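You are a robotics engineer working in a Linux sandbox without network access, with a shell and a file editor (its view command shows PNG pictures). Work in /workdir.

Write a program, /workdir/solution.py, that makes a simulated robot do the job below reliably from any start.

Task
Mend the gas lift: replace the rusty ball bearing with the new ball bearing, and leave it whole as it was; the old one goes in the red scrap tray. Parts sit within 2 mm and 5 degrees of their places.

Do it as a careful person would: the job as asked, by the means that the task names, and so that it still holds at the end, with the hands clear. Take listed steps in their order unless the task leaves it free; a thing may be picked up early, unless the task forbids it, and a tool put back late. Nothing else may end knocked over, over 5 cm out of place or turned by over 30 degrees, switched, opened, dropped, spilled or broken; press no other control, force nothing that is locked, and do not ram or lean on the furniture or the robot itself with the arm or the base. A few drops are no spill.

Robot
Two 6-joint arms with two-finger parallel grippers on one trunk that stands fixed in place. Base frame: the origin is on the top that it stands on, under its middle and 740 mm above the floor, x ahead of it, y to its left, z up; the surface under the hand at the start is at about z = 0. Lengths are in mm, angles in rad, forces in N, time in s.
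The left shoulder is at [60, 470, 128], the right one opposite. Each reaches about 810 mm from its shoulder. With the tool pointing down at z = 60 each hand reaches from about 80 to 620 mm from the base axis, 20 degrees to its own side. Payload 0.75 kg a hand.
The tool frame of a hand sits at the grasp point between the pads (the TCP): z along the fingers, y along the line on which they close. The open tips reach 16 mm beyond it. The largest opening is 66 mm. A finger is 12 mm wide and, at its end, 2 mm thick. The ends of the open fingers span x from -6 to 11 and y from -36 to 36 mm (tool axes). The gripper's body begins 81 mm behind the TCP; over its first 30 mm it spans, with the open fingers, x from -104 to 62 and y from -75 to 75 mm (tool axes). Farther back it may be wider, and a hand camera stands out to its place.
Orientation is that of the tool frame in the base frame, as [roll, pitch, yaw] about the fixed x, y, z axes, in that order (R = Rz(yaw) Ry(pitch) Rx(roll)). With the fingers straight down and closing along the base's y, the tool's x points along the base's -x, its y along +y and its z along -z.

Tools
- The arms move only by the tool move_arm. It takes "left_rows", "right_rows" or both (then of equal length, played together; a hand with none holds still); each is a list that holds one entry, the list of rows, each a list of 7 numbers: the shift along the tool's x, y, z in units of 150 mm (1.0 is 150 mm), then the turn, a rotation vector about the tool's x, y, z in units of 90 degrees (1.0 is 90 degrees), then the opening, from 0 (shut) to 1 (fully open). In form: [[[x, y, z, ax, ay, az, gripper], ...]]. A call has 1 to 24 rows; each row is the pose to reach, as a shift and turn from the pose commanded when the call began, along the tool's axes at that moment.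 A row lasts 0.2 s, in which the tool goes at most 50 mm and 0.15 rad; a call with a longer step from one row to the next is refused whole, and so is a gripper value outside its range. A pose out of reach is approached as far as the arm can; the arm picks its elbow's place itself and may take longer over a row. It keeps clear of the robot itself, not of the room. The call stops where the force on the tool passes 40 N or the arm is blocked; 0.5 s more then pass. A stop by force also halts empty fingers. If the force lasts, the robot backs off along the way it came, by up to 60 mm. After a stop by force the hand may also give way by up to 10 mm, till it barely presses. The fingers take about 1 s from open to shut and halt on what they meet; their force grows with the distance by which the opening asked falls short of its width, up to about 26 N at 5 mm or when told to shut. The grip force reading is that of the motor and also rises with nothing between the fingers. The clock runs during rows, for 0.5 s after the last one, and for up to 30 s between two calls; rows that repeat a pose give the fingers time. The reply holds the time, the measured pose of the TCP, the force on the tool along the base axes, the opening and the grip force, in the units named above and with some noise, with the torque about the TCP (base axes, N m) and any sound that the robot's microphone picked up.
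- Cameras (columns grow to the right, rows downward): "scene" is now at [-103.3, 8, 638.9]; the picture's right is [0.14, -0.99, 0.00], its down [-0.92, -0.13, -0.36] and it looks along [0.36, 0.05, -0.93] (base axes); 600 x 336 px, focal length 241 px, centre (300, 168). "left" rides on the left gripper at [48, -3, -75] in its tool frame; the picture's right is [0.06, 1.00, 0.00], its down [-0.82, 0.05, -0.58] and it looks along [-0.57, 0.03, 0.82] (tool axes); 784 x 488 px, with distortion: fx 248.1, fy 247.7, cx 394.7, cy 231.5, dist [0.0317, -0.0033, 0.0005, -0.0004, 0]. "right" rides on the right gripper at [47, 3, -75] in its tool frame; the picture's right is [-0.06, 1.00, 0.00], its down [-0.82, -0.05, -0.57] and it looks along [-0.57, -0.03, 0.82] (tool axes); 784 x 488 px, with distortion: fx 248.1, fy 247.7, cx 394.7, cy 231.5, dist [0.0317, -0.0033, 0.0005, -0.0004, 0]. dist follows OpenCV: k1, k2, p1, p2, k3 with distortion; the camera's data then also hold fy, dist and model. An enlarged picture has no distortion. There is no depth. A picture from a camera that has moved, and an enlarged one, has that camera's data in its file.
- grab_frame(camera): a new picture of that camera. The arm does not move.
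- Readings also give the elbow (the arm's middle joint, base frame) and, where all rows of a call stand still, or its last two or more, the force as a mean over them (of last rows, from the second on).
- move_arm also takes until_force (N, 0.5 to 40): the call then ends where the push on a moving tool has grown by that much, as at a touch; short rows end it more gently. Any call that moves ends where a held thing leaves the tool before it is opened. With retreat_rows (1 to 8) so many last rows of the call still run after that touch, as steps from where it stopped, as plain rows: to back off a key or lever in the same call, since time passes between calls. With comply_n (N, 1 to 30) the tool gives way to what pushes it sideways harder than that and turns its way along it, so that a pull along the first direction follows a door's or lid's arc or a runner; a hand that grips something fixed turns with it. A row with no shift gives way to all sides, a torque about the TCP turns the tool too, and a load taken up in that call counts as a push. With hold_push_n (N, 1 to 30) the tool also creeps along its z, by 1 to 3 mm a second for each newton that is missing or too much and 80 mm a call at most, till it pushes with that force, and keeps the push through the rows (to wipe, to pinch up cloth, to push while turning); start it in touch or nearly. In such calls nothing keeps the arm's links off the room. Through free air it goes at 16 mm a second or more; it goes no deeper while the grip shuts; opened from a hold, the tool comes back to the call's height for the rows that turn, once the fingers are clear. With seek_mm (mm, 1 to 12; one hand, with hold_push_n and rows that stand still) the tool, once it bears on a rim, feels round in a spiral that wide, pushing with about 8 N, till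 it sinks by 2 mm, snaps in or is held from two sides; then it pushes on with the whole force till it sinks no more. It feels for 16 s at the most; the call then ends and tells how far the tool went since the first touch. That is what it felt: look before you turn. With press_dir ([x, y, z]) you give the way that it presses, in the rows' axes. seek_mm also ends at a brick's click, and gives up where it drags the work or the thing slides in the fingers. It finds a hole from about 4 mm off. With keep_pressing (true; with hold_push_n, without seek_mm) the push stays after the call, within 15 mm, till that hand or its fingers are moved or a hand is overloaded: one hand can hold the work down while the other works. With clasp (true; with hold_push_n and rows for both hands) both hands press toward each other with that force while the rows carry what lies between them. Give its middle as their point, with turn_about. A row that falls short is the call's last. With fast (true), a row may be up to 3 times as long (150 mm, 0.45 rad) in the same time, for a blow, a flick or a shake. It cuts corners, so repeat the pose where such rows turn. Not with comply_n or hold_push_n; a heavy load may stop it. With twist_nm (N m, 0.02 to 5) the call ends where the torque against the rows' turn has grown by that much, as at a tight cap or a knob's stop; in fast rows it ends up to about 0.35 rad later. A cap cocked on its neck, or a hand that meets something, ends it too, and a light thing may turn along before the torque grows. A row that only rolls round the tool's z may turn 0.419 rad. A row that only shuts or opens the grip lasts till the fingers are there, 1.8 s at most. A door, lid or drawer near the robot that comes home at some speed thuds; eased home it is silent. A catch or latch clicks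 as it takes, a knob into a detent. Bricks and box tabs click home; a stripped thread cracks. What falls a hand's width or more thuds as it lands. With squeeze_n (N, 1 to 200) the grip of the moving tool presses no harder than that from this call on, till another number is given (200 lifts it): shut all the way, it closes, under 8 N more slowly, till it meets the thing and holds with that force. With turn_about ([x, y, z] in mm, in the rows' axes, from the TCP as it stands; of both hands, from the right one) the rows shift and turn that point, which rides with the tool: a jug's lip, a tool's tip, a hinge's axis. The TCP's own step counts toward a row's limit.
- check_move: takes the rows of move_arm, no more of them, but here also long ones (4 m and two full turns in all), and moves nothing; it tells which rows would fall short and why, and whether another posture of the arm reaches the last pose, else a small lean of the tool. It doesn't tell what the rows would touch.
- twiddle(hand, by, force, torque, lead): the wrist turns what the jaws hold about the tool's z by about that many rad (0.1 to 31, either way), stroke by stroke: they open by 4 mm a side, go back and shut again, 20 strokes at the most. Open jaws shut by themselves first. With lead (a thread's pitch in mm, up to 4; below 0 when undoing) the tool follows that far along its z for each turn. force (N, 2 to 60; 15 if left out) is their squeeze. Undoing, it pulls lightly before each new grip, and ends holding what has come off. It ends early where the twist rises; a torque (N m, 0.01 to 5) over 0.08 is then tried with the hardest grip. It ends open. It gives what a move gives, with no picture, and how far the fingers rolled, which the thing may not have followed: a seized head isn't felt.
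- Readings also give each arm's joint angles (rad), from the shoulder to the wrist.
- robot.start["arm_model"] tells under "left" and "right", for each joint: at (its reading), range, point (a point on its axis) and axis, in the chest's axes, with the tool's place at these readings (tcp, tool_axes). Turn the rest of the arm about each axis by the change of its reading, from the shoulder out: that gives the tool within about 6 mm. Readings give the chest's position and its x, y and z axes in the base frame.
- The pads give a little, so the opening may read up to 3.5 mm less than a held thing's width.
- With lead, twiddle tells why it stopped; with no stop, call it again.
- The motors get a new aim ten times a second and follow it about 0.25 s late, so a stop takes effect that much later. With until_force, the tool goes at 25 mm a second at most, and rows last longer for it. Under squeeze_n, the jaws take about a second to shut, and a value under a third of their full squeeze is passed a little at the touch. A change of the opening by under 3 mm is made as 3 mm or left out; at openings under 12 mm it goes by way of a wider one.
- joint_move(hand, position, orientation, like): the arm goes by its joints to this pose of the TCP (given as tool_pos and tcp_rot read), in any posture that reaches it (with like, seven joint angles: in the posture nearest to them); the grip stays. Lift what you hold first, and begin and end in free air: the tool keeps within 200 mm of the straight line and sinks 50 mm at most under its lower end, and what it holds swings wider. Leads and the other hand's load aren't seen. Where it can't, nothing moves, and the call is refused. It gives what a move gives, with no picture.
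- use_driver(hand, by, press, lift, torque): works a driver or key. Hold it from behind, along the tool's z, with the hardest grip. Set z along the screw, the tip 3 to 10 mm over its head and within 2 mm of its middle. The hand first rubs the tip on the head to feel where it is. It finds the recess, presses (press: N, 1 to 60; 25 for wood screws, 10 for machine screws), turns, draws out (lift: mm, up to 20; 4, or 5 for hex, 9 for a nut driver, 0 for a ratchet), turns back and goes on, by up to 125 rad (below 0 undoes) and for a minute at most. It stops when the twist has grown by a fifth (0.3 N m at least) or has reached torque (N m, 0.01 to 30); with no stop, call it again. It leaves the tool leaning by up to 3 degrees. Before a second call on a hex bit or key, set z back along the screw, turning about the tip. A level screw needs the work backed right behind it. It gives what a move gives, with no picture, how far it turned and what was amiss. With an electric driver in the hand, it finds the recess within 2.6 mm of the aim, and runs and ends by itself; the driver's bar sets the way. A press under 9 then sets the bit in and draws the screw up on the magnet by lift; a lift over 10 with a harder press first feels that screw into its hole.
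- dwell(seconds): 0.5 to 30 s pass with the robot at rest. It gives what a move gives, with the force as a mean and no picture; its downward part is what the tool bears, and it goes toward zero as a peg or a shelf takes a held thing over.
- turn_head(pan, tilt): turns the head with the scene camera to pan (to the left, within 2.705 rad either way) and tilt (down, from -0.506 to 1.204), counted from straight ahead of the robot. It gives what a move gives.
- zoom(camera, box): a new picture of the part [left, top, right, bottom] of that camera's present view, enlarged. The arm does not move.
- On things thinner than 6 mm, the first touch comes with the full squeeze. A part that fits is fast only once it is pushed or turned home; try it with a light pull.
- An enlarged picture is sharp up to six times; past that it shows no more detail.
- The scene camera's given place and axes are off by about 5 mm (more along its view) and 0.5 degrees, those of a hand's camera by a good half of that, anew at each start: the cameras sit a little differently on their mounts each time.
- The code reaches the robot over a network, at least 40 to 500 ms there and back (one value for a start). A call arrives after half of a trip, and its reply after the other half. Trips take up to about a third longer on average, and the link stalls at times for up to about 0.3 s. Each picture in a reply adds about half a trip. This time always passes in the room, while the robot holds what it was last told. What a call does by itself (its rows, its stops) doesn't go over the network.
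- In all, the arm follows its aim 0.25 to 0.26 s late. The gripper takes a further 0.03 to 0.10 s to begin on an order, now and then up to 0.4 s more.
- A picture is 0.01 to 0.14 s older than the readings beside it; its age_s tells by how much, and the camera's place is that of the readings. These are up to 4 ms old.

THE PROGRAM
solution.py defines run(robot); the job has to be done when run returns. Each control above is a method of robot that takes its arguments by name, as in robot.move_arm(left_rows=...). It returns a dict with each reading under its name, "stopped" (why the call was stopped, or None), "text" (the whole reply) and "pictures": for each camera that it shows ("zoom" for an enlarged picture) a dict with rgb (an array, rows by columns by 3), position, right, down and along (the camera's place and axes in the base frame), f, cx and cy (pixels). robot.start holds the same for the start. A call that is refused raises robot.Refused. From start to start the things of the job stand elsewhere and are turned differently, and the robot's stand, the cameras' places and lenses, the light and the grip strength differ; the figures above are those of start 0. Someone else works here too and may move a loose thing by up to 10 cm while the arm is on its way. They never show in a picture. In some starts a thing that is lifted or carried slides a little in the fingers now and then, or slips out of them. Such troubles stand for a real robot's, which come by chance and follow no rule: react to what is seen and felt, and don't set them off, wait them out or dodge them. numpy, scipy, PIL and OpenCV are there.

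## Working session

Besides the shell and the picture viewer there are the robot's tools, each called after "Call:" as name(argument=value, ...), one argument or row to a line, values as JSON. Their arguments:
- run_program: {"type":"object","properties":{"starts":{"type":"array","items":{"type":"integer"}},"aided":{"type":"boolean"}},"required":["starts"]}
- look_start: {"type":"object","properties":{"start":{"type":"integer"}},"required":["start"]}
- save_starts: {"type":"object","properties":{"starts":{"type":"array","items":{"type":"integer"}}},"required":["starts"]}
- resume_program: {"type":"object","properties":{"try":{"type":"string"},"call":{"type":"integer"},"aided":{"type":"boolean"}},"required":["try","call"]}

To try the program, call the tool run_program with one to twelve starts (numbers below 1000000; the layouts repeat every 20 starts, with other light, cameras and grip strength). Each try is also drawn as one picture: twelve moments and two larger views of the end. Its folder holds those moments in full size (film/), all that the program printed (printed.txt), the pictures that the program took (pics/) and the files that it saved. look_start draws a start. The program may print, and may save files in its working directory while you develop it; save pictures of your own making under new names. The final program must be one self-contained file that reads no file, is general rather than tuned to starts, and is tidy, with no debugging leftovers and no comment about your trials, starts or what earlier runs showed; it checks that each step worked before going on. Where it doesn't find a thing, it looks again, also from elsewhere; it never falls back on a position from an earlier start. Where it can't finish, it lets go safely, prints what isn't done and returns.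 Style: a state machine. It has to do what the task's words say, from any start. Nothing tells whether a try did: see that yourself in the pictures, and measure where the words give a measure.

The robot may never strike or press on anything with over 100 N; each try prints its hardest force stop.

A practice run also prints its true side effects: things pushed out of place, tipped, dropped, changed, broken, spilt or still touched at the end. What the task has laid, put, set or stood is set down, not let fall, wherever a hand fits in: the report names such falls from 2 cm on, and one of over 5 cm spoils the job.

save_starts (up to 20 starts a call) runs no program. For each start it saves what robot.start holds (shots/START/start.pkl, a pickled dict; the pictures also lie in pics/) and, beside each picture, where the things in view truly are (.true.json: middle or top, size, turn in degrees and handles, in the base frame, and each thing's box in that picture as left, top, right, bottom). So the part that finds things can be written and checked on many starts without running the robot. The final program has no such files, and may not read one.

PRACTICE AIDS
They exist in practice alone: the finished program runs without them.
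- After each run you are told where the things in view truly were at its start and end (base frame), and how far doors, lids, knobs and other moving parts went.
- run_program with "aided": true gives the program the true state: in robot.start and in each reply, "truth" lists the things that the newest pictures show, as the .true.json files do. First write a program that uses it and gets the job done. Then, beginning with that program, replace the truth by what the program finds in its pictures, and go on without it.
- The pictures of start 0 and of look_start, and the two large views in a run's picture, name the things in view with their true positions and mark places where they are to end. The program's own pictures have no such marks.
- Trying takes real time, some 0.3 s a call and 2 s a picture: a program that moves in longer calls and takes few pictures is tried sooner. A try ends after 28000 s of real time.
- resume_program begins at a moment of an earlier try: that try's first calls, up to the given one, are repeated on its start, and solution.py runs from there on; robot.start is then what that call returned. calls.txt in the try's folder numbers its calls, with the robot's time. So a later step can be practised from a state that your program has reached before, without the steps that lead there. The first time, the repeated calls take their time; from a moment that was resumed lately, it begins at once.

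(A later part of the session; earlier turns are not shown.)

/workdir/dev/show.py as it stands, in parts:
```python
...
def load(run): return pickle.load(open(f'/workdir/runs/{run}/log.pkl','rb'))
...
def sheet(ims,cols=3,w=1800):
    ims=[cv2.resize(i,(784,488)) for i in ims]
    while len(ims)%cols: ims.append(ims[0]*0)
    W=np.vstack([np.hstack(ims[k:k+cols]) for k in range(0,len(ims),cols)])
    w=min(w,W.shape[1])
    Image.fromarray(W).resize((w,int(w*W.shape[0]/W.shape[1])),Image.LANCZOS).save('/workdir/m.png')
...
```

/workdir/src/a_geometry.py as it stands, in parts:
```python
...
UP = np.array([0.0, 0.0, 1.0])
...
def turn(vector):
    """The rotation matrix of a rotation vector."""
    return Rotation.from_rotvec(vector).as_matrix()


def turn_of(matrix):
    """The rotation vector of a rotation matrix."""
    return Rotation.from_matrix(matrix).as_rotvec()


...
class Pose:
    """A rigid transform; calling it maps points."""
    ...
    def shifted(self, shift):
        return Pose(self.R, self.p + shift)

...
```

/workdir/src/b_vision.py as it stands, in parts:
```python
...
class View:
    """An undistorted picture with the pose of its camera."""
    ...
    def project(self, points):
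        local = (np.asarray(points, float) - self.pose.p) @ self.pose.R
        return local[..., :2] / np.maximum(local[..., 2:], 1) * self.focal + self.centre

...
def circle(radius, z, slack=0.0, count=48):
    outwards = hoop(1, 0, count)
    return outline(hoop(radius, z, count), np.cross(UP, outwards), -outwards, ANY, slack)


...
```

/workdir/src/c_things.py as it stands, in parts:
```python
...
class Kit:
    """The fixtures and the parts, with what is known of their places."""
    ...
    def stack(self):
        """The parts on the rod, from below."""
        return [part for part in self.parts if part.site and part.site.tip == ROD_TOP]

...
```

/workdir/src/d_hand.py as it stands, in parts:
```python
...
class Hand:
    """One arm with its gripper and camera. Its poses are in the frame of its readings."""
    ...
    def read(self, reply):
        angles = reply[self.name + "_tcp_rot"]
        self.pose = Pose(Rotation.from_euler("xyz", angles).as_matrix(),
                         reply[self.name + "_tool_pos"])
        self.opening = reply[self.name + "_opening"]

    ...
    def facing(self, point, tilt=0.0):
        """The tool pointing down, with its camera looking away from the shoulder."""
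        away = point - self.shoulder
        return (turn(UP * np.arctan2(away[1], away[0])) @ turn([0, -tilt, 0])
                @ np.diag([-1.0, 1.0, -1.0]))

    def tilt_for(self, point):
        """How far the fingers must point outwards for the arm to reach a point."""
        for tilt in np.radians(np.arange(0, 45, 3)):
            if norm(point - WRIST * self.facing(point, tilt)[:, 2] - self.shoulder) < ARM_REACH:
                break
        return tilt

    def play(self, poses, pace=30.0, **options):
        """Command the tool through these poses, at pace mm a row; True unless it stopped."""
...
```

```bash
cd /workdir && tail -n 42 runs/009_start5/log.txt | grep -v '^  File\|^    ' | cut -c1-170; echo; sed -n 8,100p runs/009_start0/log.txt | grep -v '^  File\|^    '| cut -c1-170; echo; grep -n "^==\|TRUTH" runs/009_start1/log.txt | tail -22
```

```text
  111 mv r 1 [-1.26 -2.22 10.53]  -> [158.5, -213.9, 150.2] F [0.8, 0.1, 1.9] o 40.7 
  112 mv r 1 [ 0.38 -1.75  2.51]  -> [159.2, -214.1, 147.4] F [-0.3, 1.4, 2.1] o 40.7 
  113 mv r 1 [ 0.44 -0.98  1.42]  -> [159.0, -214.9, 145.8] F [-0.3, 2.6, 1.3] o 40.7 
  114 mv r 1 [-0.38 -0.87  0.78]  -> [159.5, -214.7, 145.2] F [0.2, 0.4, 2.0] o 40.7 
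  115 mv r 1 [-0.03 -0.49  1.42]  -> [160.7, -215.0, 143.4] F [-0.1, 1.9, 1.3] o 40.7 
  116 mv r 1 [ 0.13  0.81 -0.33]  -> [160.5, -216.2, 141.9] F [0.4, -1.3, -0.7] o 40.7 
  117 mv r 1 [ -0.79   1.69 -15.82]  -> [160.2, -217.0, 151.4] F [0.5, -0.5, -3.2] o 40.7 
  118 mv r 1 [-1.96  0.89  3.07]  -> [161.4, -212.4, 153.0] F [2.8, 3.2, 0.6] o 40.7 
  119 mv r 1 [2.83 0.29 6.01]  -> [160.5, -214.7, 147.7] F [1.5, 4.4, 0.9] o 40.7 
  120 mv r 1 [0.34 0.39 2.58]  -> [159.6, -215.3, 144.9] F [1.7, 4.5, 0.2] o 40.7 
  121 mv r 1 [-0.54 -0.18  1.13]  -> [158.9, -216.0, 144.9] F [1.1, -1.0, -0.7] o 40.7 
  122 mv r 1 [-1.44 -0.6   1.11]  -> [158.9, -215.7, 143.9] F [-0.8, -2.5, 0.2] o 40.7 
  123 mv r 1 [-1.16 -0.66  0.1 ]  -> [159.5, -215.0, 142.9] F [-0.8, -3.0, -0.6] o 40.7 
  124 mv r 1 [ -0.24   0.3  -14.86]  -> [159.5, -214.9, 152.5] F [0.4, 0.1, -2.9] o 40.7 
  125 mv r 1 [-0.22 -0.61  5.66]  -> [161.4, -211.0, 152.9] F [0.6, 3.7, 1.4] o 40.7 
  126 mv r 1 [ 4.16 -0.2   5.91]  -> [159.9, -215.0, 146.1] F [1.0, 4.6, 0.7] o 40.7 
  127 mv r 1 [-0.15 -0.02  1.52]  -> [160.3, -214.7, 145.0] F [1.0, 3.1, 1.6] o 40.7 
  128 mv r 1 [0.27 0.26 1.25]  -> [160.7, -215.5, 144.9] F [1.5, 2.2, 1.5] o 40.7 
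  129 mv r 1 [-0.35  0.92  1.17]  -> [160.2, -215.6, 144.1] F [0.5, -0.2, 1.4] o 40.7 
  130 mv r 1 [-0.61  0.52  0.35]  -> [159.3, -215.6, 143.3] F [0.6, -1.5, -0.4] o 40.7 
  131 mv r 1 [-0.92 -0.29 -0.49]  -> [158.9, -215.6, 141.4] F [-1.7, -2.0, -1.2] o 40.7 
  132 mv r 1 [ -0.82   0.02 -16.39]  -> [158.5, -214.7, 153.3] F [-0.8, -0.1, -2.6] o 40.7 
  133 mv r 1 [-0.41 -1.66  6.13]  -> [159.8, -211.2, 151.8] F [1.7, 4.6, 0.8] o 40.7 
  134 mv r 1 [ 3.4  -1.6   5.14]  -> [160.2, -214.9, 146.5] F [1.1, 5.1, -0.9] o 40.7 
Traceback (most recent call last):
<run_path>.Trouble: the right hand does not settle


== approach retaining cap call 7
  8 mv r 19 [300.62 272.51  93.2 ]  -> [28.5, -160.9, 219.2] F [0.9, -4.5, -1.9] o 36.0 
   fit#5 stand [9] share 0.88 moved [-19.6   17.11  -0.45] [ 1.46  1.04 -0.63] at [   6.69 -143.47   -0.45]
   fit#6 stand_shape [9, 8] share 0.99 moved [0.06 0.06 0.25] [0.05 0.29 0.01] at [   6.75 -143.41   -0.2 ]
   ring retaining cap 8 score 0.47 moved [ 4.24 -9.91 -0.36]
   fit#7 retaining cap [8] share 0.12 moved [ 0.19 -0.33 -0.  ] [0. 0. 0.] at [  15.   -158.    164.34]
   TRUTH retaining cap [18.0, -153.0, 156.0] 0 [147.0, 165.0]
== grasp retaining cap call 10
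  11 mv r 2 [-7.24 13.89 20.56]  -> [14.8, -151.6, 204.2] F [0.0, 0.4, 1.9] o 36.0 
  12 mv r 1 [ 3.77  0.38 10.55]  -> [13.4, -154.3, 189.6] F [-0.4, 4.2, 2.7] o 36.0 
  13 mv r 1 [ 1.01 -1.13  1.08]  -> [13.0, -155.4, 186.6] F [-1.7, 5.1, 2.2] o 36.0 
  14 mv r 1 [-0.11 -1.61 -1.28]  -> [14.1, -156.0, 186.8] F [-1.3, 1.4, -0.5] o 36.0 
   ring retaining cap 10 score 0.37 moved [ 1.93 -2.86 -0.12]
   fit#8 retaining cap [10] share 0.12 moved [-0.18  0.24  0.  ] [ 0. -0. -0.] at [  16.74 -160.62  164.22]
  16 mv r 1 [ 2.4  -1.98 12.86]  -> [16.0, -157.1, 175.7] F [-1.6, 4.2, 1.2] o 36.0 
  17 mv r 1 [ 0.96 -0.51  5.79]  -> [16.5, -157.9, 169.4] F [-0.9, 4.7, 1.6] o 36.0 
  18 mv r 1 [-0.11  0.03  1.76]  -> [16.7, -158.5, 167.9] F [-1.2, 5.7, 0.9] o 36.0 
  19 mv r 1 [-0.76  0.17  1.24]  -> [16.8, -158.3, 167.9] F [-0.9, 1.7, 0.9] o 36.0 
  20 mv r 1 [-0.58  0.29  1.24]  -> [17.1, -158.4, 167.8] F [0.7, 1.1, 1.3] o 36.0 
  21 mv r 1 [-0.72  0.58  1.15]  -> [17.1, -157.4, 168.0] F [0.4, -0.3, 1.2] o 36.0 
  22 mv r 1 [0.27 0.71 1.31]  -> [17.1, -156.5, 167.5] F [0.4, 0.3, 1.5] o 36.0 
  23 mv r 1 [1.14 0.85 0.78]  -> [16.5, -157.3, 165.7] F [0.5, -0.8, 0.4] o 36.0 
  24 mv r 1 [ -0.12   0.7  -14.99]  -> [15.3, -160.9, 173.0] F [-0.7, -0.5, -4.4] o 36.0 
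  25 mv r 1 [-2.92 -1.61  2.56]  -> [14.2, -156.6, 173.8] F [-1.0, 0.4, -0.9] o 36.0 
  26 mv r 1 [ 1.55 -2.1   2.69]  -> [15.9, -155.4, 173.0] F [-1.3, 5.6, 1.4] o 36.0 
  27 mv r 1 [ 2.49 -0.24  2.38]  -> [16.7, -157.9, 170.5] F [-1.3, 5.4, 1.8] o 36.0 
  28 mv r 1 [-0.1   0.21  2.48]  -> [16.9, -158.3, 168.3] F [-1.6, 4.9, 2.3] o 36.0 
  29 mv r 1 [-0.59  0.4   1.08]  -> [16.7, -157.5, 168.4] F [-1.1, 3.0, 0.8] o 36.0 
  30 mv r 1 [0.23 0.3  1.1 ]  -> [16.6, -157.2, 167.2] F [0.9, 3.0, 1.8] o 36.0 
  31 mv r 1 [0. 0. 0.]  -> [12.4, -158.1, 167.2] F [-3.7, 3.3, 4.1] o 17.8 
Traceback (most recent call last):
<run_path>.Trouble: missed


106:== next brass washer call 74
107:== approach column call 74
113:   TRUTH lift column [203.0, -151.0, 88.0] 0 [35.0, 141.0]
114:== grasp column call 77
147:== lift column call 108
160:== carry column call 119
162:== set_down column call 120
171:   TRUTH lift column [129.0, -254.0, 98.0] 3 [45.0, 152.0]
172:== check column call 127
178:   TRUTH lift column [125.0, -255.0, 53.0] 0 [0.0, 105.0]
179:== next column call 131
180:== approach bright washer call 131
186:   TRUTH bright race washer [204.0, -150.0, 156.0] 37 [143.0, 169.0]
187:== grasp bright washer call 134
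212:== lift bright washer call 157
219:== carry bright washer call 162
221:== set_down bright washer call 163
233:   TRUTH bright race washer [305.0, 79.0, 62.0] 32 [51.0, 74.0]
234:== check bright washer call 173
244:   TRUTH bright race washer [310.0, 81.0, 24.0] 0 [21.0, 26.0]
245:== next bright washer call 181
246:== approach rusty bearing call 181
```

```bash
cd /workdir && cat dev/fric.py; python3 - <<'E'
import pickle,numpy as np
np.set_printoptions(precision=3,suppress=True,linewidth=200)
s=pickle.load(open('shots/0/start.pkl','rb'))
print(s['arm_model']['right'])
print([k for k in s])
E
sed -n 147,160p runs/009_start1/log.txt | cut -c1-170
```

```text
import sys,pickle,glob,json,re; sys.path.insert(0,'dev')
from core0 import *
np.set_printoptions(precision=2,suppress=True,linewidth=200)
def jac(m,q):
    T=Pose(); ax=[];pt=[]
    for a,p,d in zip(m['axis'],m['point'],np.array(q)-m['at']):
        if not any(a): continue
        a=np.array(a);p=np.array(p)
        ax.append(T.R@a); pt.append(T(p)); R=turn(a*d); T=T*Pose(R,p-R@p)
    tcp=T(m['tcp']); ax=np.array(ax)
    return np.vstack([np.cross(ax,tcp-np.array(pt)).T,ax.T]),tcp
for s in ('2','6'):
    m=pickle.load(open(f'shots/{s}/start.pkl','rb'))['arm_model']['right']
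    L=[l for l in open(f'runs/007_start{s}/printed.txt') if l.startswith('go')][6:]
    D=[p for p in pickle.load(open(f'runs/007_start{s}/log.pkl','rb')) if p['tag']!='finger']
    q0=None
    for l,p in zip(L,D):
        v=[np.array(x.replace(',',' ').split(),float) for x in re.findall(r'\[([^\]]+)\]',l)]
        J,tcp=jac(m,p['q']); q=np.delete(p['q'],2)
        e=-np.linalg.solve(J,np.r_[v[1],np.radians(v[2])])
        tau=J[:3].T@v[3]/1000
        print(v[0],'dq',np.degrees(q-q0) if q0 is not None else '','e',np.degrees(e),'tau',tau[:3]); q0=q
{'at': [0.15254, -0.24155, 0.0, 1.53624, -0.00209, 1.86454, 0.14957], 'range': [[-3.05433, 3.05433], [-1.81514, 1.22173], [0.0, 0.0], [0.03491, 3.10669], [-3.05433, 3.05433], [-1.8326, 2.19911], [-3.05433, 3.05433]], 'point': [[60.0, -470.0, -48.0], [60.0, -470.0, 0.0], [60.0, -470.0, 0.0], [46.2, -472.1, 305.6], [236.4, -442.9, 360.1], [331.5, -428.3, 387.3], [329.7, -428.8, 282.6]], 'axis': [[0.0, 0.0, 1.0], [-0.1519, 0.9884, 0.0], [0.0, 0.0, 0.0], [-0.1519, 0.9884, 0.0], [0.951, 0.1462, 0.2726], [-0.1514, 0.9885, -0.0021], [-0.0171, -0.0047, -0.9998]], 'slides': [False, False, False, False, False, False, False], 'tcp': [328.2, -429.2, 187.6], 'tool_axes': [[-0.9999, -0.0015, 0.0163], [-0.0015, 1.0, -0.0047], [-0.0163, -0.0047, -0.9999]]}
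['stopped', 'text', 't', 'left_tool_pos', 'left_tcp_rot', 'left_force', 'left_moment', 'left_opening', 'left_grasp_force', 'left_joint angles', 'left_elbow', 'right_tool_pos', 'right_tcp_rot', 'right_force', 'right_moment', 'right_opening', 'right_grasp_force', 'right_joint angles', 'right_elbow', 'chest position', 'chest axes', 'head pan, tilt', 'pictures', 'arm_model']
== lift column call 108
   hold was [ 3.27  0.   -7.84]
   fit#27 column [29] share 0.59 moved [-0.41 -0.11 -0.5 ] [-0.06  0.75  0.  ] at [ 2.86 -0.11 -8.33]
  110 mv r 2 [ -0.2    0.86 -14.97]  -> [198.6, -147.3, 139.1] F [1.7, 1.9, -6.8] o 49.7 
  111 mv r 2 [ -0.62   1.48 -14.93]  -> [198.2, -147.1, 150.4] F [3.4, 3.2, -7.0] o 49.7 
  112 mv r 2 [ -0.72   1.17 -14.95]  -> [197.3, -148.0, 164.9] F [2.6, 1.4, -7.5] o 49.7 
  113 mv r 2 [ -1.74   0.83 -14.93]  -> [197.4, -147.5, 178.3] F [1.2, -1.0, -6.7] o 49.7 
  114 mv r 2 [ -1.53   0.76 -14.93]  -> [196.3, -145.8, 194.4] F [0.5, 0.2, -6.1] o 49.7 
  115 mv r 2 [ -0.85  -0.4  -15.02]  -> [196.3, -145.5, 209.2] F [0.6, 0.6, -6.7] o 49.7 
  116 mv r 2 [ -0.69  -0.52 -15.04]  -> [197.6, -145.6, 224.3] F [1.0, 0.7, -5.8] o 49.7 
  117 mv r 2 [ -0.42   0.31 -15.  ]  -> [197.5, -145.9, 239.2] F [-1.1, 0.1, -6.0] o 49.7 
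  118 mv r 2 [ -0.67   0.34 -14.99]  -> [197.1, -145.1, 255.4] F [-0.7, 0.9, -5.5] o 49.7 
  119 mv r 2 [ -0.29  -0.12 -15.04]  -> [196.9, -145.8, 272.8] F [-1.3, -1.9, -6.2] o 49.7 
== carry column call 119
```

```bash
cd /workdir && cat src/a_geometry.py src/b_vision.py src/c_things.py src/d_hand.py > solution.py && cat >> solution.py <<'E'
import pickle
def jac(m,q):
    T=Pose(); ax=[];pt=[]
    for a,p,d in zip(m['axis'],m['point'],np.array(q)-m['at']):
        if not any(a): continue
        a=np.array(a);p=np.array(p)
        ax.append(T.R@a); pt.append(T(p)); R=turn(a*d); T=T*Pose(R,p-R@p)
    tcp=T(m['tcp']); ax=np.array(ax)
    return np.vstack([np.cross(ax,tcp-np.array(pt)).T,ax.T])
class Rb:
    def __init__(s,r): s.r=r; s.start=r.start; s.log=[]
    def move_arm(s,**k):
        s.last=s.r.move_arm(**k); return s.last
def run(robot):
    r=Rb(robot); h=Hand(r,'right'); m=robot.start['arm_model']['right']; out=[]
    for P in ([120,-250,230],[200,-150,260],[200,50,110]):
        P=np.array(P,float); goal=Pose(h.facing(P,h.tilt_for(P)),P)
        h.play([goal.shifted(30*UP),goal])
        J=jac(m,r.last['right_joint angles']); rec=[]
        seq=list(np.arange(0,1.3,.15))+list(np.arange(1.2,-1.3,-.15))+list(np.arange(-1.2,.7,.15))+[-.6,.6,-.9,.9,-.3,.3,-1.5,1.5,0,0]
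        for a in seq:
            c=np.radians(a)*np.array([1,1,-1,2,2,2]); t=J@c
            h.play([Pose(turn(t[3:])@goal.R,goal.p+t[:3])])
            Jn=jac(m,r.last['right_joint angles'])
            lag=np.linalg.solve(Jn,np.r_[h.aim.p-h.pose.p,turn_of(h.aim.R@h.pose.R.T)])
            rec.append((c,np.delete(r.last['right_joint angles'],2),lag,h.pose.p,r.last['right_force']))
        out.append(rec)
    pickle.dump(out,open('j.pkl','wb'))
E
```

```text
(no output)
```

Call:
run_program(
  starts=[1,6],
)

```text
start 1: the program ran to its end; ended at 161 s after 150 calls; force stops 0; side effects: none; picture: runs/010_start1/film.png
truly, at the start (base frame, mm): gas lift stand middle [204.0, -151.0, 79.0], turned -124.0 degrees; new ball bearing middle [204.0, 125.0, 27.0], turned -89.0 degrees; lift column middle [204.0, -151.0, 88.0], turned -124.0 degrees; brass end washer middle [204.0, -151.0, 143.0], turned -124.0 degrees; retaining cap middle [204.0, -151.0, 156.0], turned -124.0 degrees; scrap tray top [236.0, 268.0, 4.0], turned -87.0 degrees; gas lift leaflet middle [473.0, 53.0, 133.0], turned -94.0 degrees; red scrap tray middle [236.0, 268.0, 18.0], turned -87.0 degrees; bearing board middle [255.0, 76.0, 14.0], turned -89.0 degrees
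truly, at the end (base frame, mm): gas lift stand middle [204.0, -151.0, 79.0], turned -124.0 degrees; new ball bearing middle [204.0, 125.0, 27.0], turned -89.0 degrees; lift column middle [204.0, -151.0, 88.0], turned -124.0 degrees; brass end washer middle [204.0, -151.0, 143.0], turned -124.0 degrees; retaining cap middle [204.0, -151.0, 156.0], turned -124.0 degrees; scrap tray top [236.0, 268.0, 4.0], turned -87.0 degrees; bearing board middle [255.0, 76.0, 14.0], turned -89.0 degrees; red scrap tray middle [236.0, 268.0, 18.0], turned -87.0 degrees; gas lift leaflet middle [473.0, 53.0, 133.0], turned -94.0 degrees

start 6: the program ran to its end; ended at 136 s after 150 calls; force stops 0; side effects: none; picture: runs/010_start6/film.png
truly, at the start (base frame, mm): gas lift stand middle [155.0, -330.0, 79.0], turned -89.0 degrees; new ball bearing middle [189.0, -17.0, 27.0], turned -81.0 degrees; lift column middle [155.0, -330.0, 88.0], turned -89.0 degrees; brass end washer middle [155.0, -330.0, 143.0], turned -89.0 degrees; retaining cap middle [155.0, -330.0, 156.0], turned -89.0 degrees; scrap tray top [237.0, 181.0, 4.0], turned -74.0 degrees; gas lift leaflet middle [477.0, -90.0, 133.0], turned -88.0 degrees; red scrap tray middle [237.0, 181.0, 18.0], turned -74.0 degrees
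truly, at the end (base frame, mm): gas lift stand middle [155.0, -330.0, 79.0], turned -89.0 degrees; new ball bearing middle [189.0, -17.0, 27.0], turned -81.0 degrees; lift column middle [155.0, -330.0, 88.0], turned -89.0 degrees; brass end washer middle [155.0, -330.0, 143.0], turned -89.0 degrees; scrap tray top [237.0, 181.0, 4.0], turned -74.0 degrees; bearing board middle [246.0, -59.0, 14.0], turned -81.0 degrees; red scrap tray middle [237.0, 181.0, 18.0], turned -74.0 degrees; gas lift leaflet middle [477.0, -90.0, 133.0], turned -88.0 degrees
```

```bash
cd /workdir && python3 - <<'E'
import pickle,numpy as np,cv2
W=280;H=190
img=np.full((H*6,W*6,3),255,np.uint8)
r=0
for s in (1,6):
  for rec in pickle.load(open(f'runs/010_start{s}/j.pkl','rb')):
    c=np.degrees([x[0] for x in rec]); q=np.degrees([x[1] for x in rec]); lag=np.degrees([x[2] for x in rec])
    for j in range(6):
        x=(c[:,j]/abs(c[:,j]).max()*W*.45+W*(j+.5)); y=-lag[:,j]*H/4+H*(r+.5)
        for g in (-1,0,1): cv2.line(img,(W*j,int(H*(r+.5)-g*H/4)),(W*j+W-10,int(H*(r+.5)-g*H/4)),(200,200,200))
        n=len(x)-10
        cv2.polylines(img,[np.c_[x[:n],y[:n]].astype(np.int32)],False,(255,0,0),1)
        for k in range(len(x)): cv2.circle(img,(int(x[k]),int(y[k])),2,(255,0,0) if k<n else (0,0,255),-1)
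    r+=1
cv2.imwrite('m.png',img)
E
```

```text
(no output)
```

View /workdir/m.png

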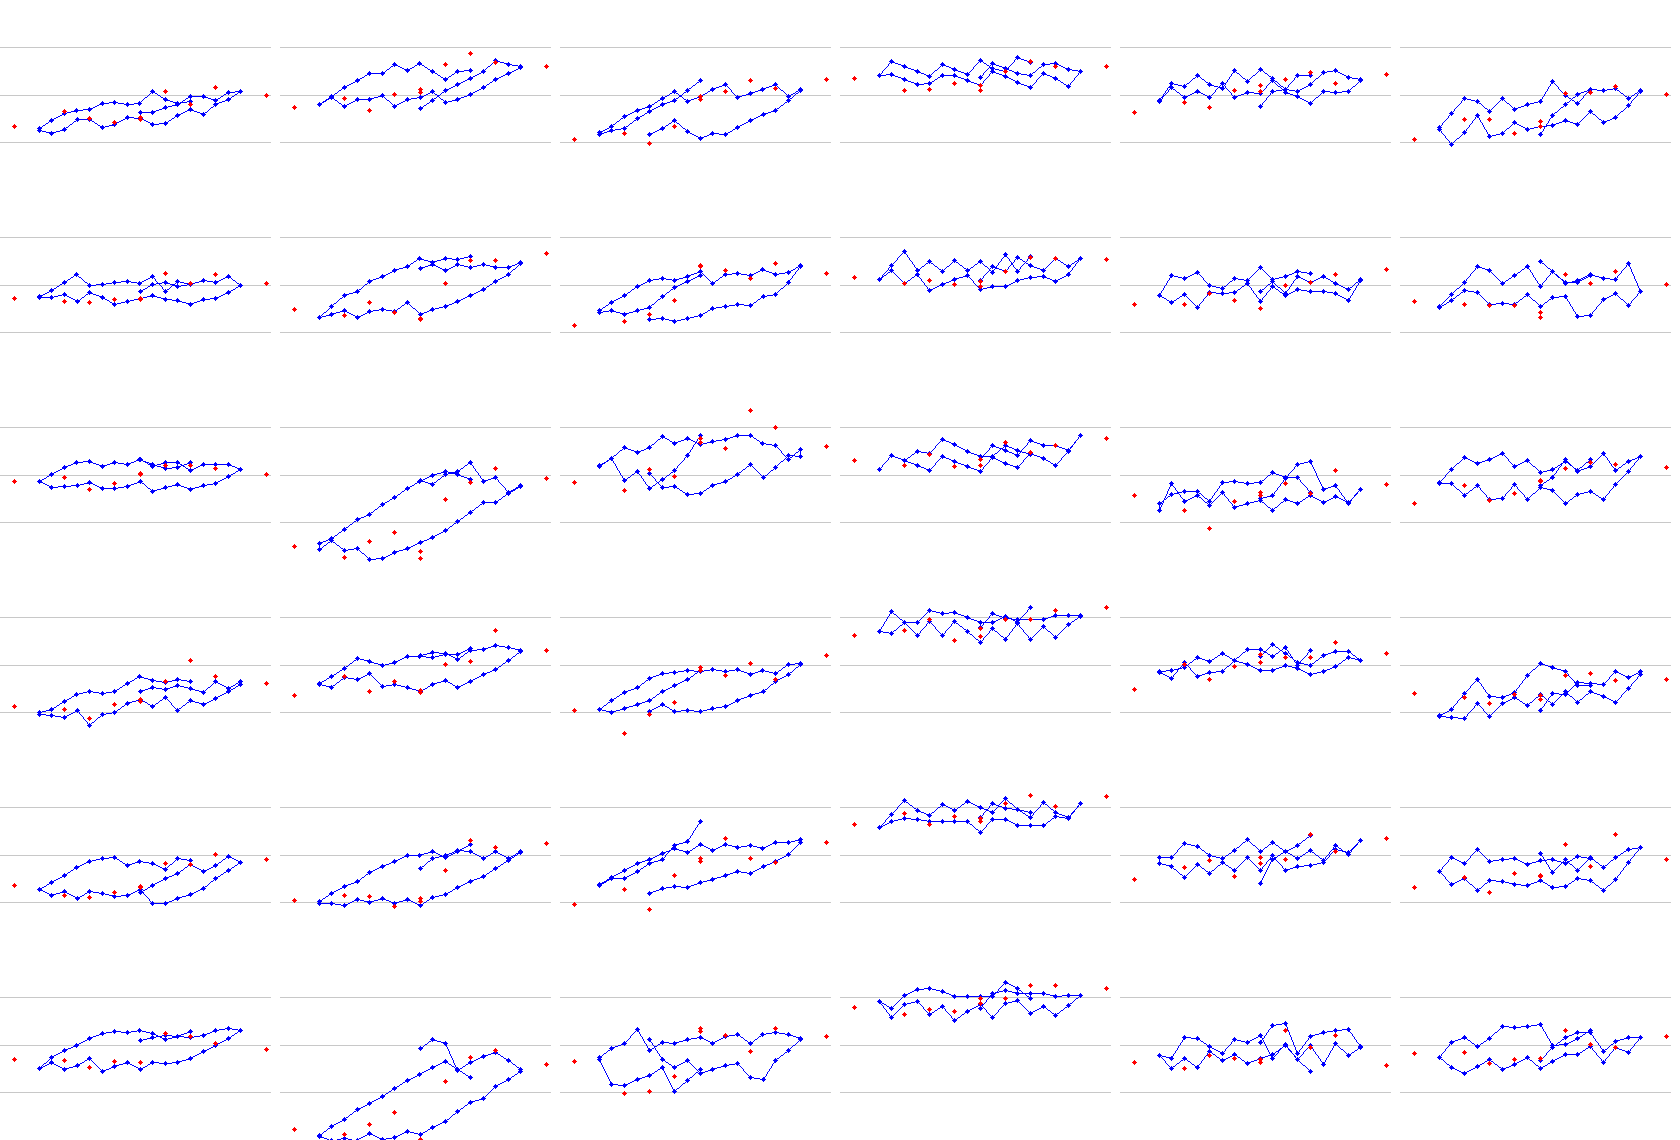

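```bash
cd /workdir && sed -n '107,113p;140,148p;160,186p' runs/009_start1/log.txt | cut -c1-170; python3 dev/show.py 3 009_start1 v29 v30 v35 v37 v38 v39
```

```text
== approach column call 74
  75 mv r 12 [ 206.33  -48.68 -142.31]  -> [195.1, -141.9, 199.4] F [1.6, 5.4, 0.8] o 61.9 
   fit#23 stand [27] share 0.87 moved [-0.03 -0.23 -0.14] [-0.12  0.09 -0.01] at [ 188.77 -142.11    0.47]
   fit#24 stand_shape [27, 26] share 0.97 moved [ 0.03 -0.02 -0.02] [ 0.08 -0.1  -0.02] at [ 188.8  -142.13    0.45]
   ring column 26 score 0.65 moved [-1.18 -0.43  0.03]
   fit#25 column [26] share 0.47 moved [0.05 0.17 0.  ] [-0.  0.  0.] at [ 193.09 -147.89  141.07]
   TRUTH lift column [203.0, -151.0, 88.0] 0 [35.0, 141.0]
  102 mv r 1 [1.78 0.65 1.98]  -> [196.2, -146.1, 136.0] F [2.7, 5.2, 0.3] o 61.9 
  103 mv r 1 [0.04 0.06 2.34]  -> [196.3, -146.0, 134.6] F [2.3, 4.0, 1.7] o 61.9 
  104 mv r 1 [0.14 0.17 1.43]  -> [195.4, -145.7, 134.5] F [0.3, 2.4, 1.6] o 61.9 
  105 mv r 1 [ 0.06 -0.78  1.31]  -> [195.6, -146.5, 134.5] F [0.5, 0.3, 0.7] o 61.9 
  106 mv r 1 [-0.61 -0.28  1.36]  -> [195.6, -146.6, 134.4] F [0.2, 0.8, 0.5] o 61.9 
  107 mv r 1 [-0.71 -0.24  1.29]  -> [196.1, -145.7, 133.2] F [-0.3, -1.2, 1.2] o 61.9 
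  108 mv r 1 [0. 0. 0.]  -> [198.5, -146.6, 132.7] F [0.8, -3.2, 0.4] o 49.7 
== lift column call 108
   hold was [ 3.27  0.   -7.84]
== carry column call 119
  120 mv r 10 [135.09  25.23 132.86]  -> [120.6, -251.1, 143.4] F [0.2, 0.2, -0.1] o 49.7 
== set_down column call 120
   hold was [ 2.86 -0.11 -8.33]
   fit#28 column [30] share 0.62 moved [0.36 0.   0.22] [-0.36 -1.58  0.  ] at [ 3.22 -0.11 -8.11]
  123 mv r 2 [ 1.72  0.41 26.99]  -> [119.9, -250.9, 116.4] F [0.6, 0.5, -0.3] o 49.7 
  124 mv r 1 [0.04 0.8  9.79]  -> [118.1, -249.9, 106.8] F [1.1, -0.2, -0.2] o 49.7 
  125 mv r 1 [ 0.08 -0.89  3.45]  -> [118.1, -250.1, 102.9] F [0.1, 0.3, -1.7] o 49.7 
  126 mv r 3 [ 0.09 -0.61 12.45] {'until_force': 6} -> [118.4, -249.4, 96.8] F [0.3, -0.1, -1.9] o 49.7 stopped in row 3 (right hand): the force on the tool changed by as
short by [-0.4   0.59  0.37]
  127 mv r 1 [0. 0. 0.]  -> [118.2, -249.8, 96.8] F [-0.2, 0.4, 0.4] o 59.5 
   TRUTH lift column [129.0, -254.0, 98.0] 3 [45.0, 152.0]
== check column call 127
  128 mv r 3 [ -0.17   1.22 -24.97]  -> [116.5, -254.0, 116.8] F [0.0, -0.4, -3.7] o 59.5 
  129 mv r 3 [ -3.32   0.82 -24.97]  -> [118.3, -250.9, 142.0] F [0.9, 0.1, -2.2] o 59.5 
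  130 mv r 1 [-0.85  0.64 -7.77]  -> [118.2, -249.4, 150.0] F [1.6, -0.2, -2.9] o 59.5 
   ring column 32 score 0.66 moved [-4.29  1.84  0.24]
   fit#29 column [32] share 0.62 moved [ 0.47  0.87 -0.04] [-0.  0.  0.] at [ 114.53 -250.64  104.68]
   TRUTH lift column [125.0, -255.0, 53.0] 0 [0.0, 105.0]
== next column call 131
== approach bright washer call 131
  132 mv r 8 [-116.33  -46.62  -40.52]  -> [192.6, -149.9, 194.8] F [-1.4, -2.0, -0.6] o 40.6 
   fit#30 stand [34] share 0.85 moved [ 0.76 -0.05  0.71] [-0.07  0.19 -0.09] at [ 189.56 -142.18    1.16]
   fit#31 stand_shape [34, 33] share 0.58 moved [ 0.13  0.16 -0.11] [-0.07  0.16  0.03] at [ 189.69 -142.02    1.05]
   ring bright washer 33 score 0.34 moved [-3.26 -3.25  0.03]
   fit#32 bright washer [33] share 0.17 moved [-0.31  0.12 -0.  ] [-0. -0.  0.] at [ 192.23 -150.17  137.84]
   TRUTH bright race washer [204.0, -150.0, 156.0] 37 [143.0, 169.0]
```

View /workdir/m.png

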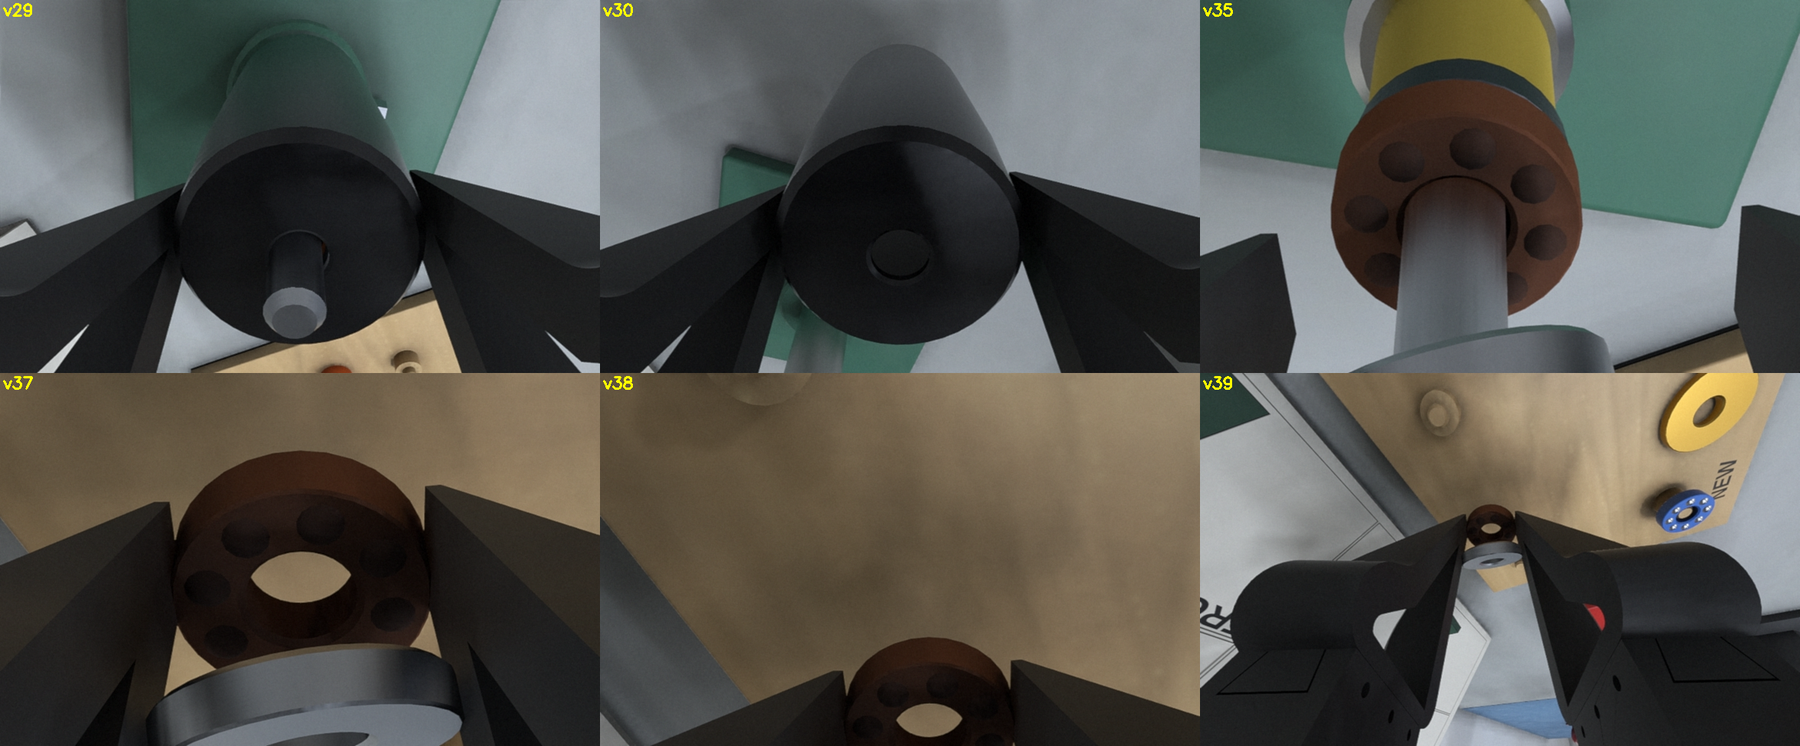

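```bash
cd /workdir && cat > dev/lib.py <<'E'
import sys,glob,pickle,numpy as np,cv2
sys.path.insert(0,'/workdir/dev')
exec(''.join(open(f).read() for f in sorted(glob.glob('/workdir/src/*.py'))))
from show import load,img,sheet
np.set_printoptions(precision=2,suppress=True,linewidth=200)
def PP(t): return Pose(*t)
def mkview(V,n,pose=None):
    v=V[n]; return View(dict(rgb=img(V,n),f=v['f'],cx=v['cx'],cy=v['cy']),PP(pose or v['pose']))
E
cat > dev/prof.py <<'E'
from lib import *
maps={}
rr=np.arange(2,27,.1)
for run in sys.argv[1:]:
    L,V=load(run)
    for l in L:
        if l['name']!='stand_shape' or l['share']<.85: continue
        n=l['ov'][1][0]; v=mkview(V,n,l['ov'][1][5]); top=V[n]['stack'][-1]; P=PP(l['pose'])
        g=cv2.GaussianBlur(v.log,(0,0),.8); s=(cv2.Sobel(g,cv2.CV_32F,1,0)+1j*cv2.Sobel(g,cv2.CV_32F,0,1))/8
        d=((s**2).mean(2)/((abs(s)**2).mean(2)+.015**2)).astype(np.complex64)
        k=Kit(); part=[p for p in k.parts if p.name==top][0]; z0=part.seat+part.height
        zz=z0+np.arange(3,-12,-.1); a=np.arange(96)*2*np.pi/96; M=np.zeros((len(zz),len(rr)))
        for i,z in enumerate(zz):
            pts=np.stack([rr[:,None]*np.cos(a),rr[:,None]*np.sin(a),np.full((len(rr),96),z)],-1)
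            uv=v.project(P(pts)); t=np.roll(uv,1,1)-np.roll(uv,-1,1); t=t[...,0]+1j*t[...,1]; t/=abs(t)
            x,y=uv[...,0].astype('f'),uv[...,1].astype('f')
            e=cv2.remap(np.ascontiguousarray(d.real),x,y,1)+1j*cv2.remap(np.ascontiguousarray(d.imag),x,y,1)
            M[i]=-(e*np.conj(t*t)).real.mean(1)
        maps.setdefault(top,[]).append(M)
ims=[]
from scipy.ndimage import maximum_filter
for k,M in maps.items():
    n=len(M); M=np.mean(M,0); pk=np.argwhere((M==maximum_filter(M,5))&(M>.2))
    print(k,n,[(round(float(rr[j]),1),round(3-i*.1,1),round(float(M[i,j]),2)) for i,j in sorted(pk.tolist(),key=lambda p:-M[p[0],p[1]])[:8]])
    im=cv2.resize(cv2.cvtColor(np.clip(M*300,0,255).astype('uint8'),cv2.COLOR_GRAY2RGB),(784,488)); cv2.putText(im,k,(4,20),0,.7,(255,255,0),2); ims.append(im)
sheet(ims,3,1500)
E
python3 dev/prof.py 008_start5 009_start5 009_start1 009_start0
```

```text
retaining cap 4 [(11.1, -1.8, 0.74), (9.6, -0.1, 0.69), (11.4, -3.4, 0.51), (9.9, 1.5, 0.5), (13.2, -7.1, 0.39), (11.2, -4.9, 0.37), (13.7, -8.4, 0.34), (17.4, -11.8, 0.3)]
brass washer 3 [(17.1, 0.0, 0.99), (23.8, -7.2, 0.97), (22.1, -4.9, 0.86), (6.1, 0.4, 0.57), (5.1, -1.5, 0.53), (5.8, -1.1, 0.52), (5.5, 0.1, 0.5), (6.7, 3.0, 0.49)]
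column 3 [(23.7, -2.1, 0.95), (22.1, 0.3, 0.82), (3.0, -10.5, 0.42), (26.7, -10.6, 0.4), (2.1, -8.9, 0.36), (2.3, -8.3, 0.36), (6.5, 2.9, 0.33), (6.0, 1.0, 0.31)]
bright washer 1 [(13.3, 1.6, 0.83), (13.9, -0.1, 0.68), (5.3, -0.7, 0.51), (5.5, -0.2, 0.49), (5.7, 1.6, 0.49), (5.7, 0.6, 0.48), (5.0, -0.2, 0.46), (13.1, -4.1, 0.41)]
```

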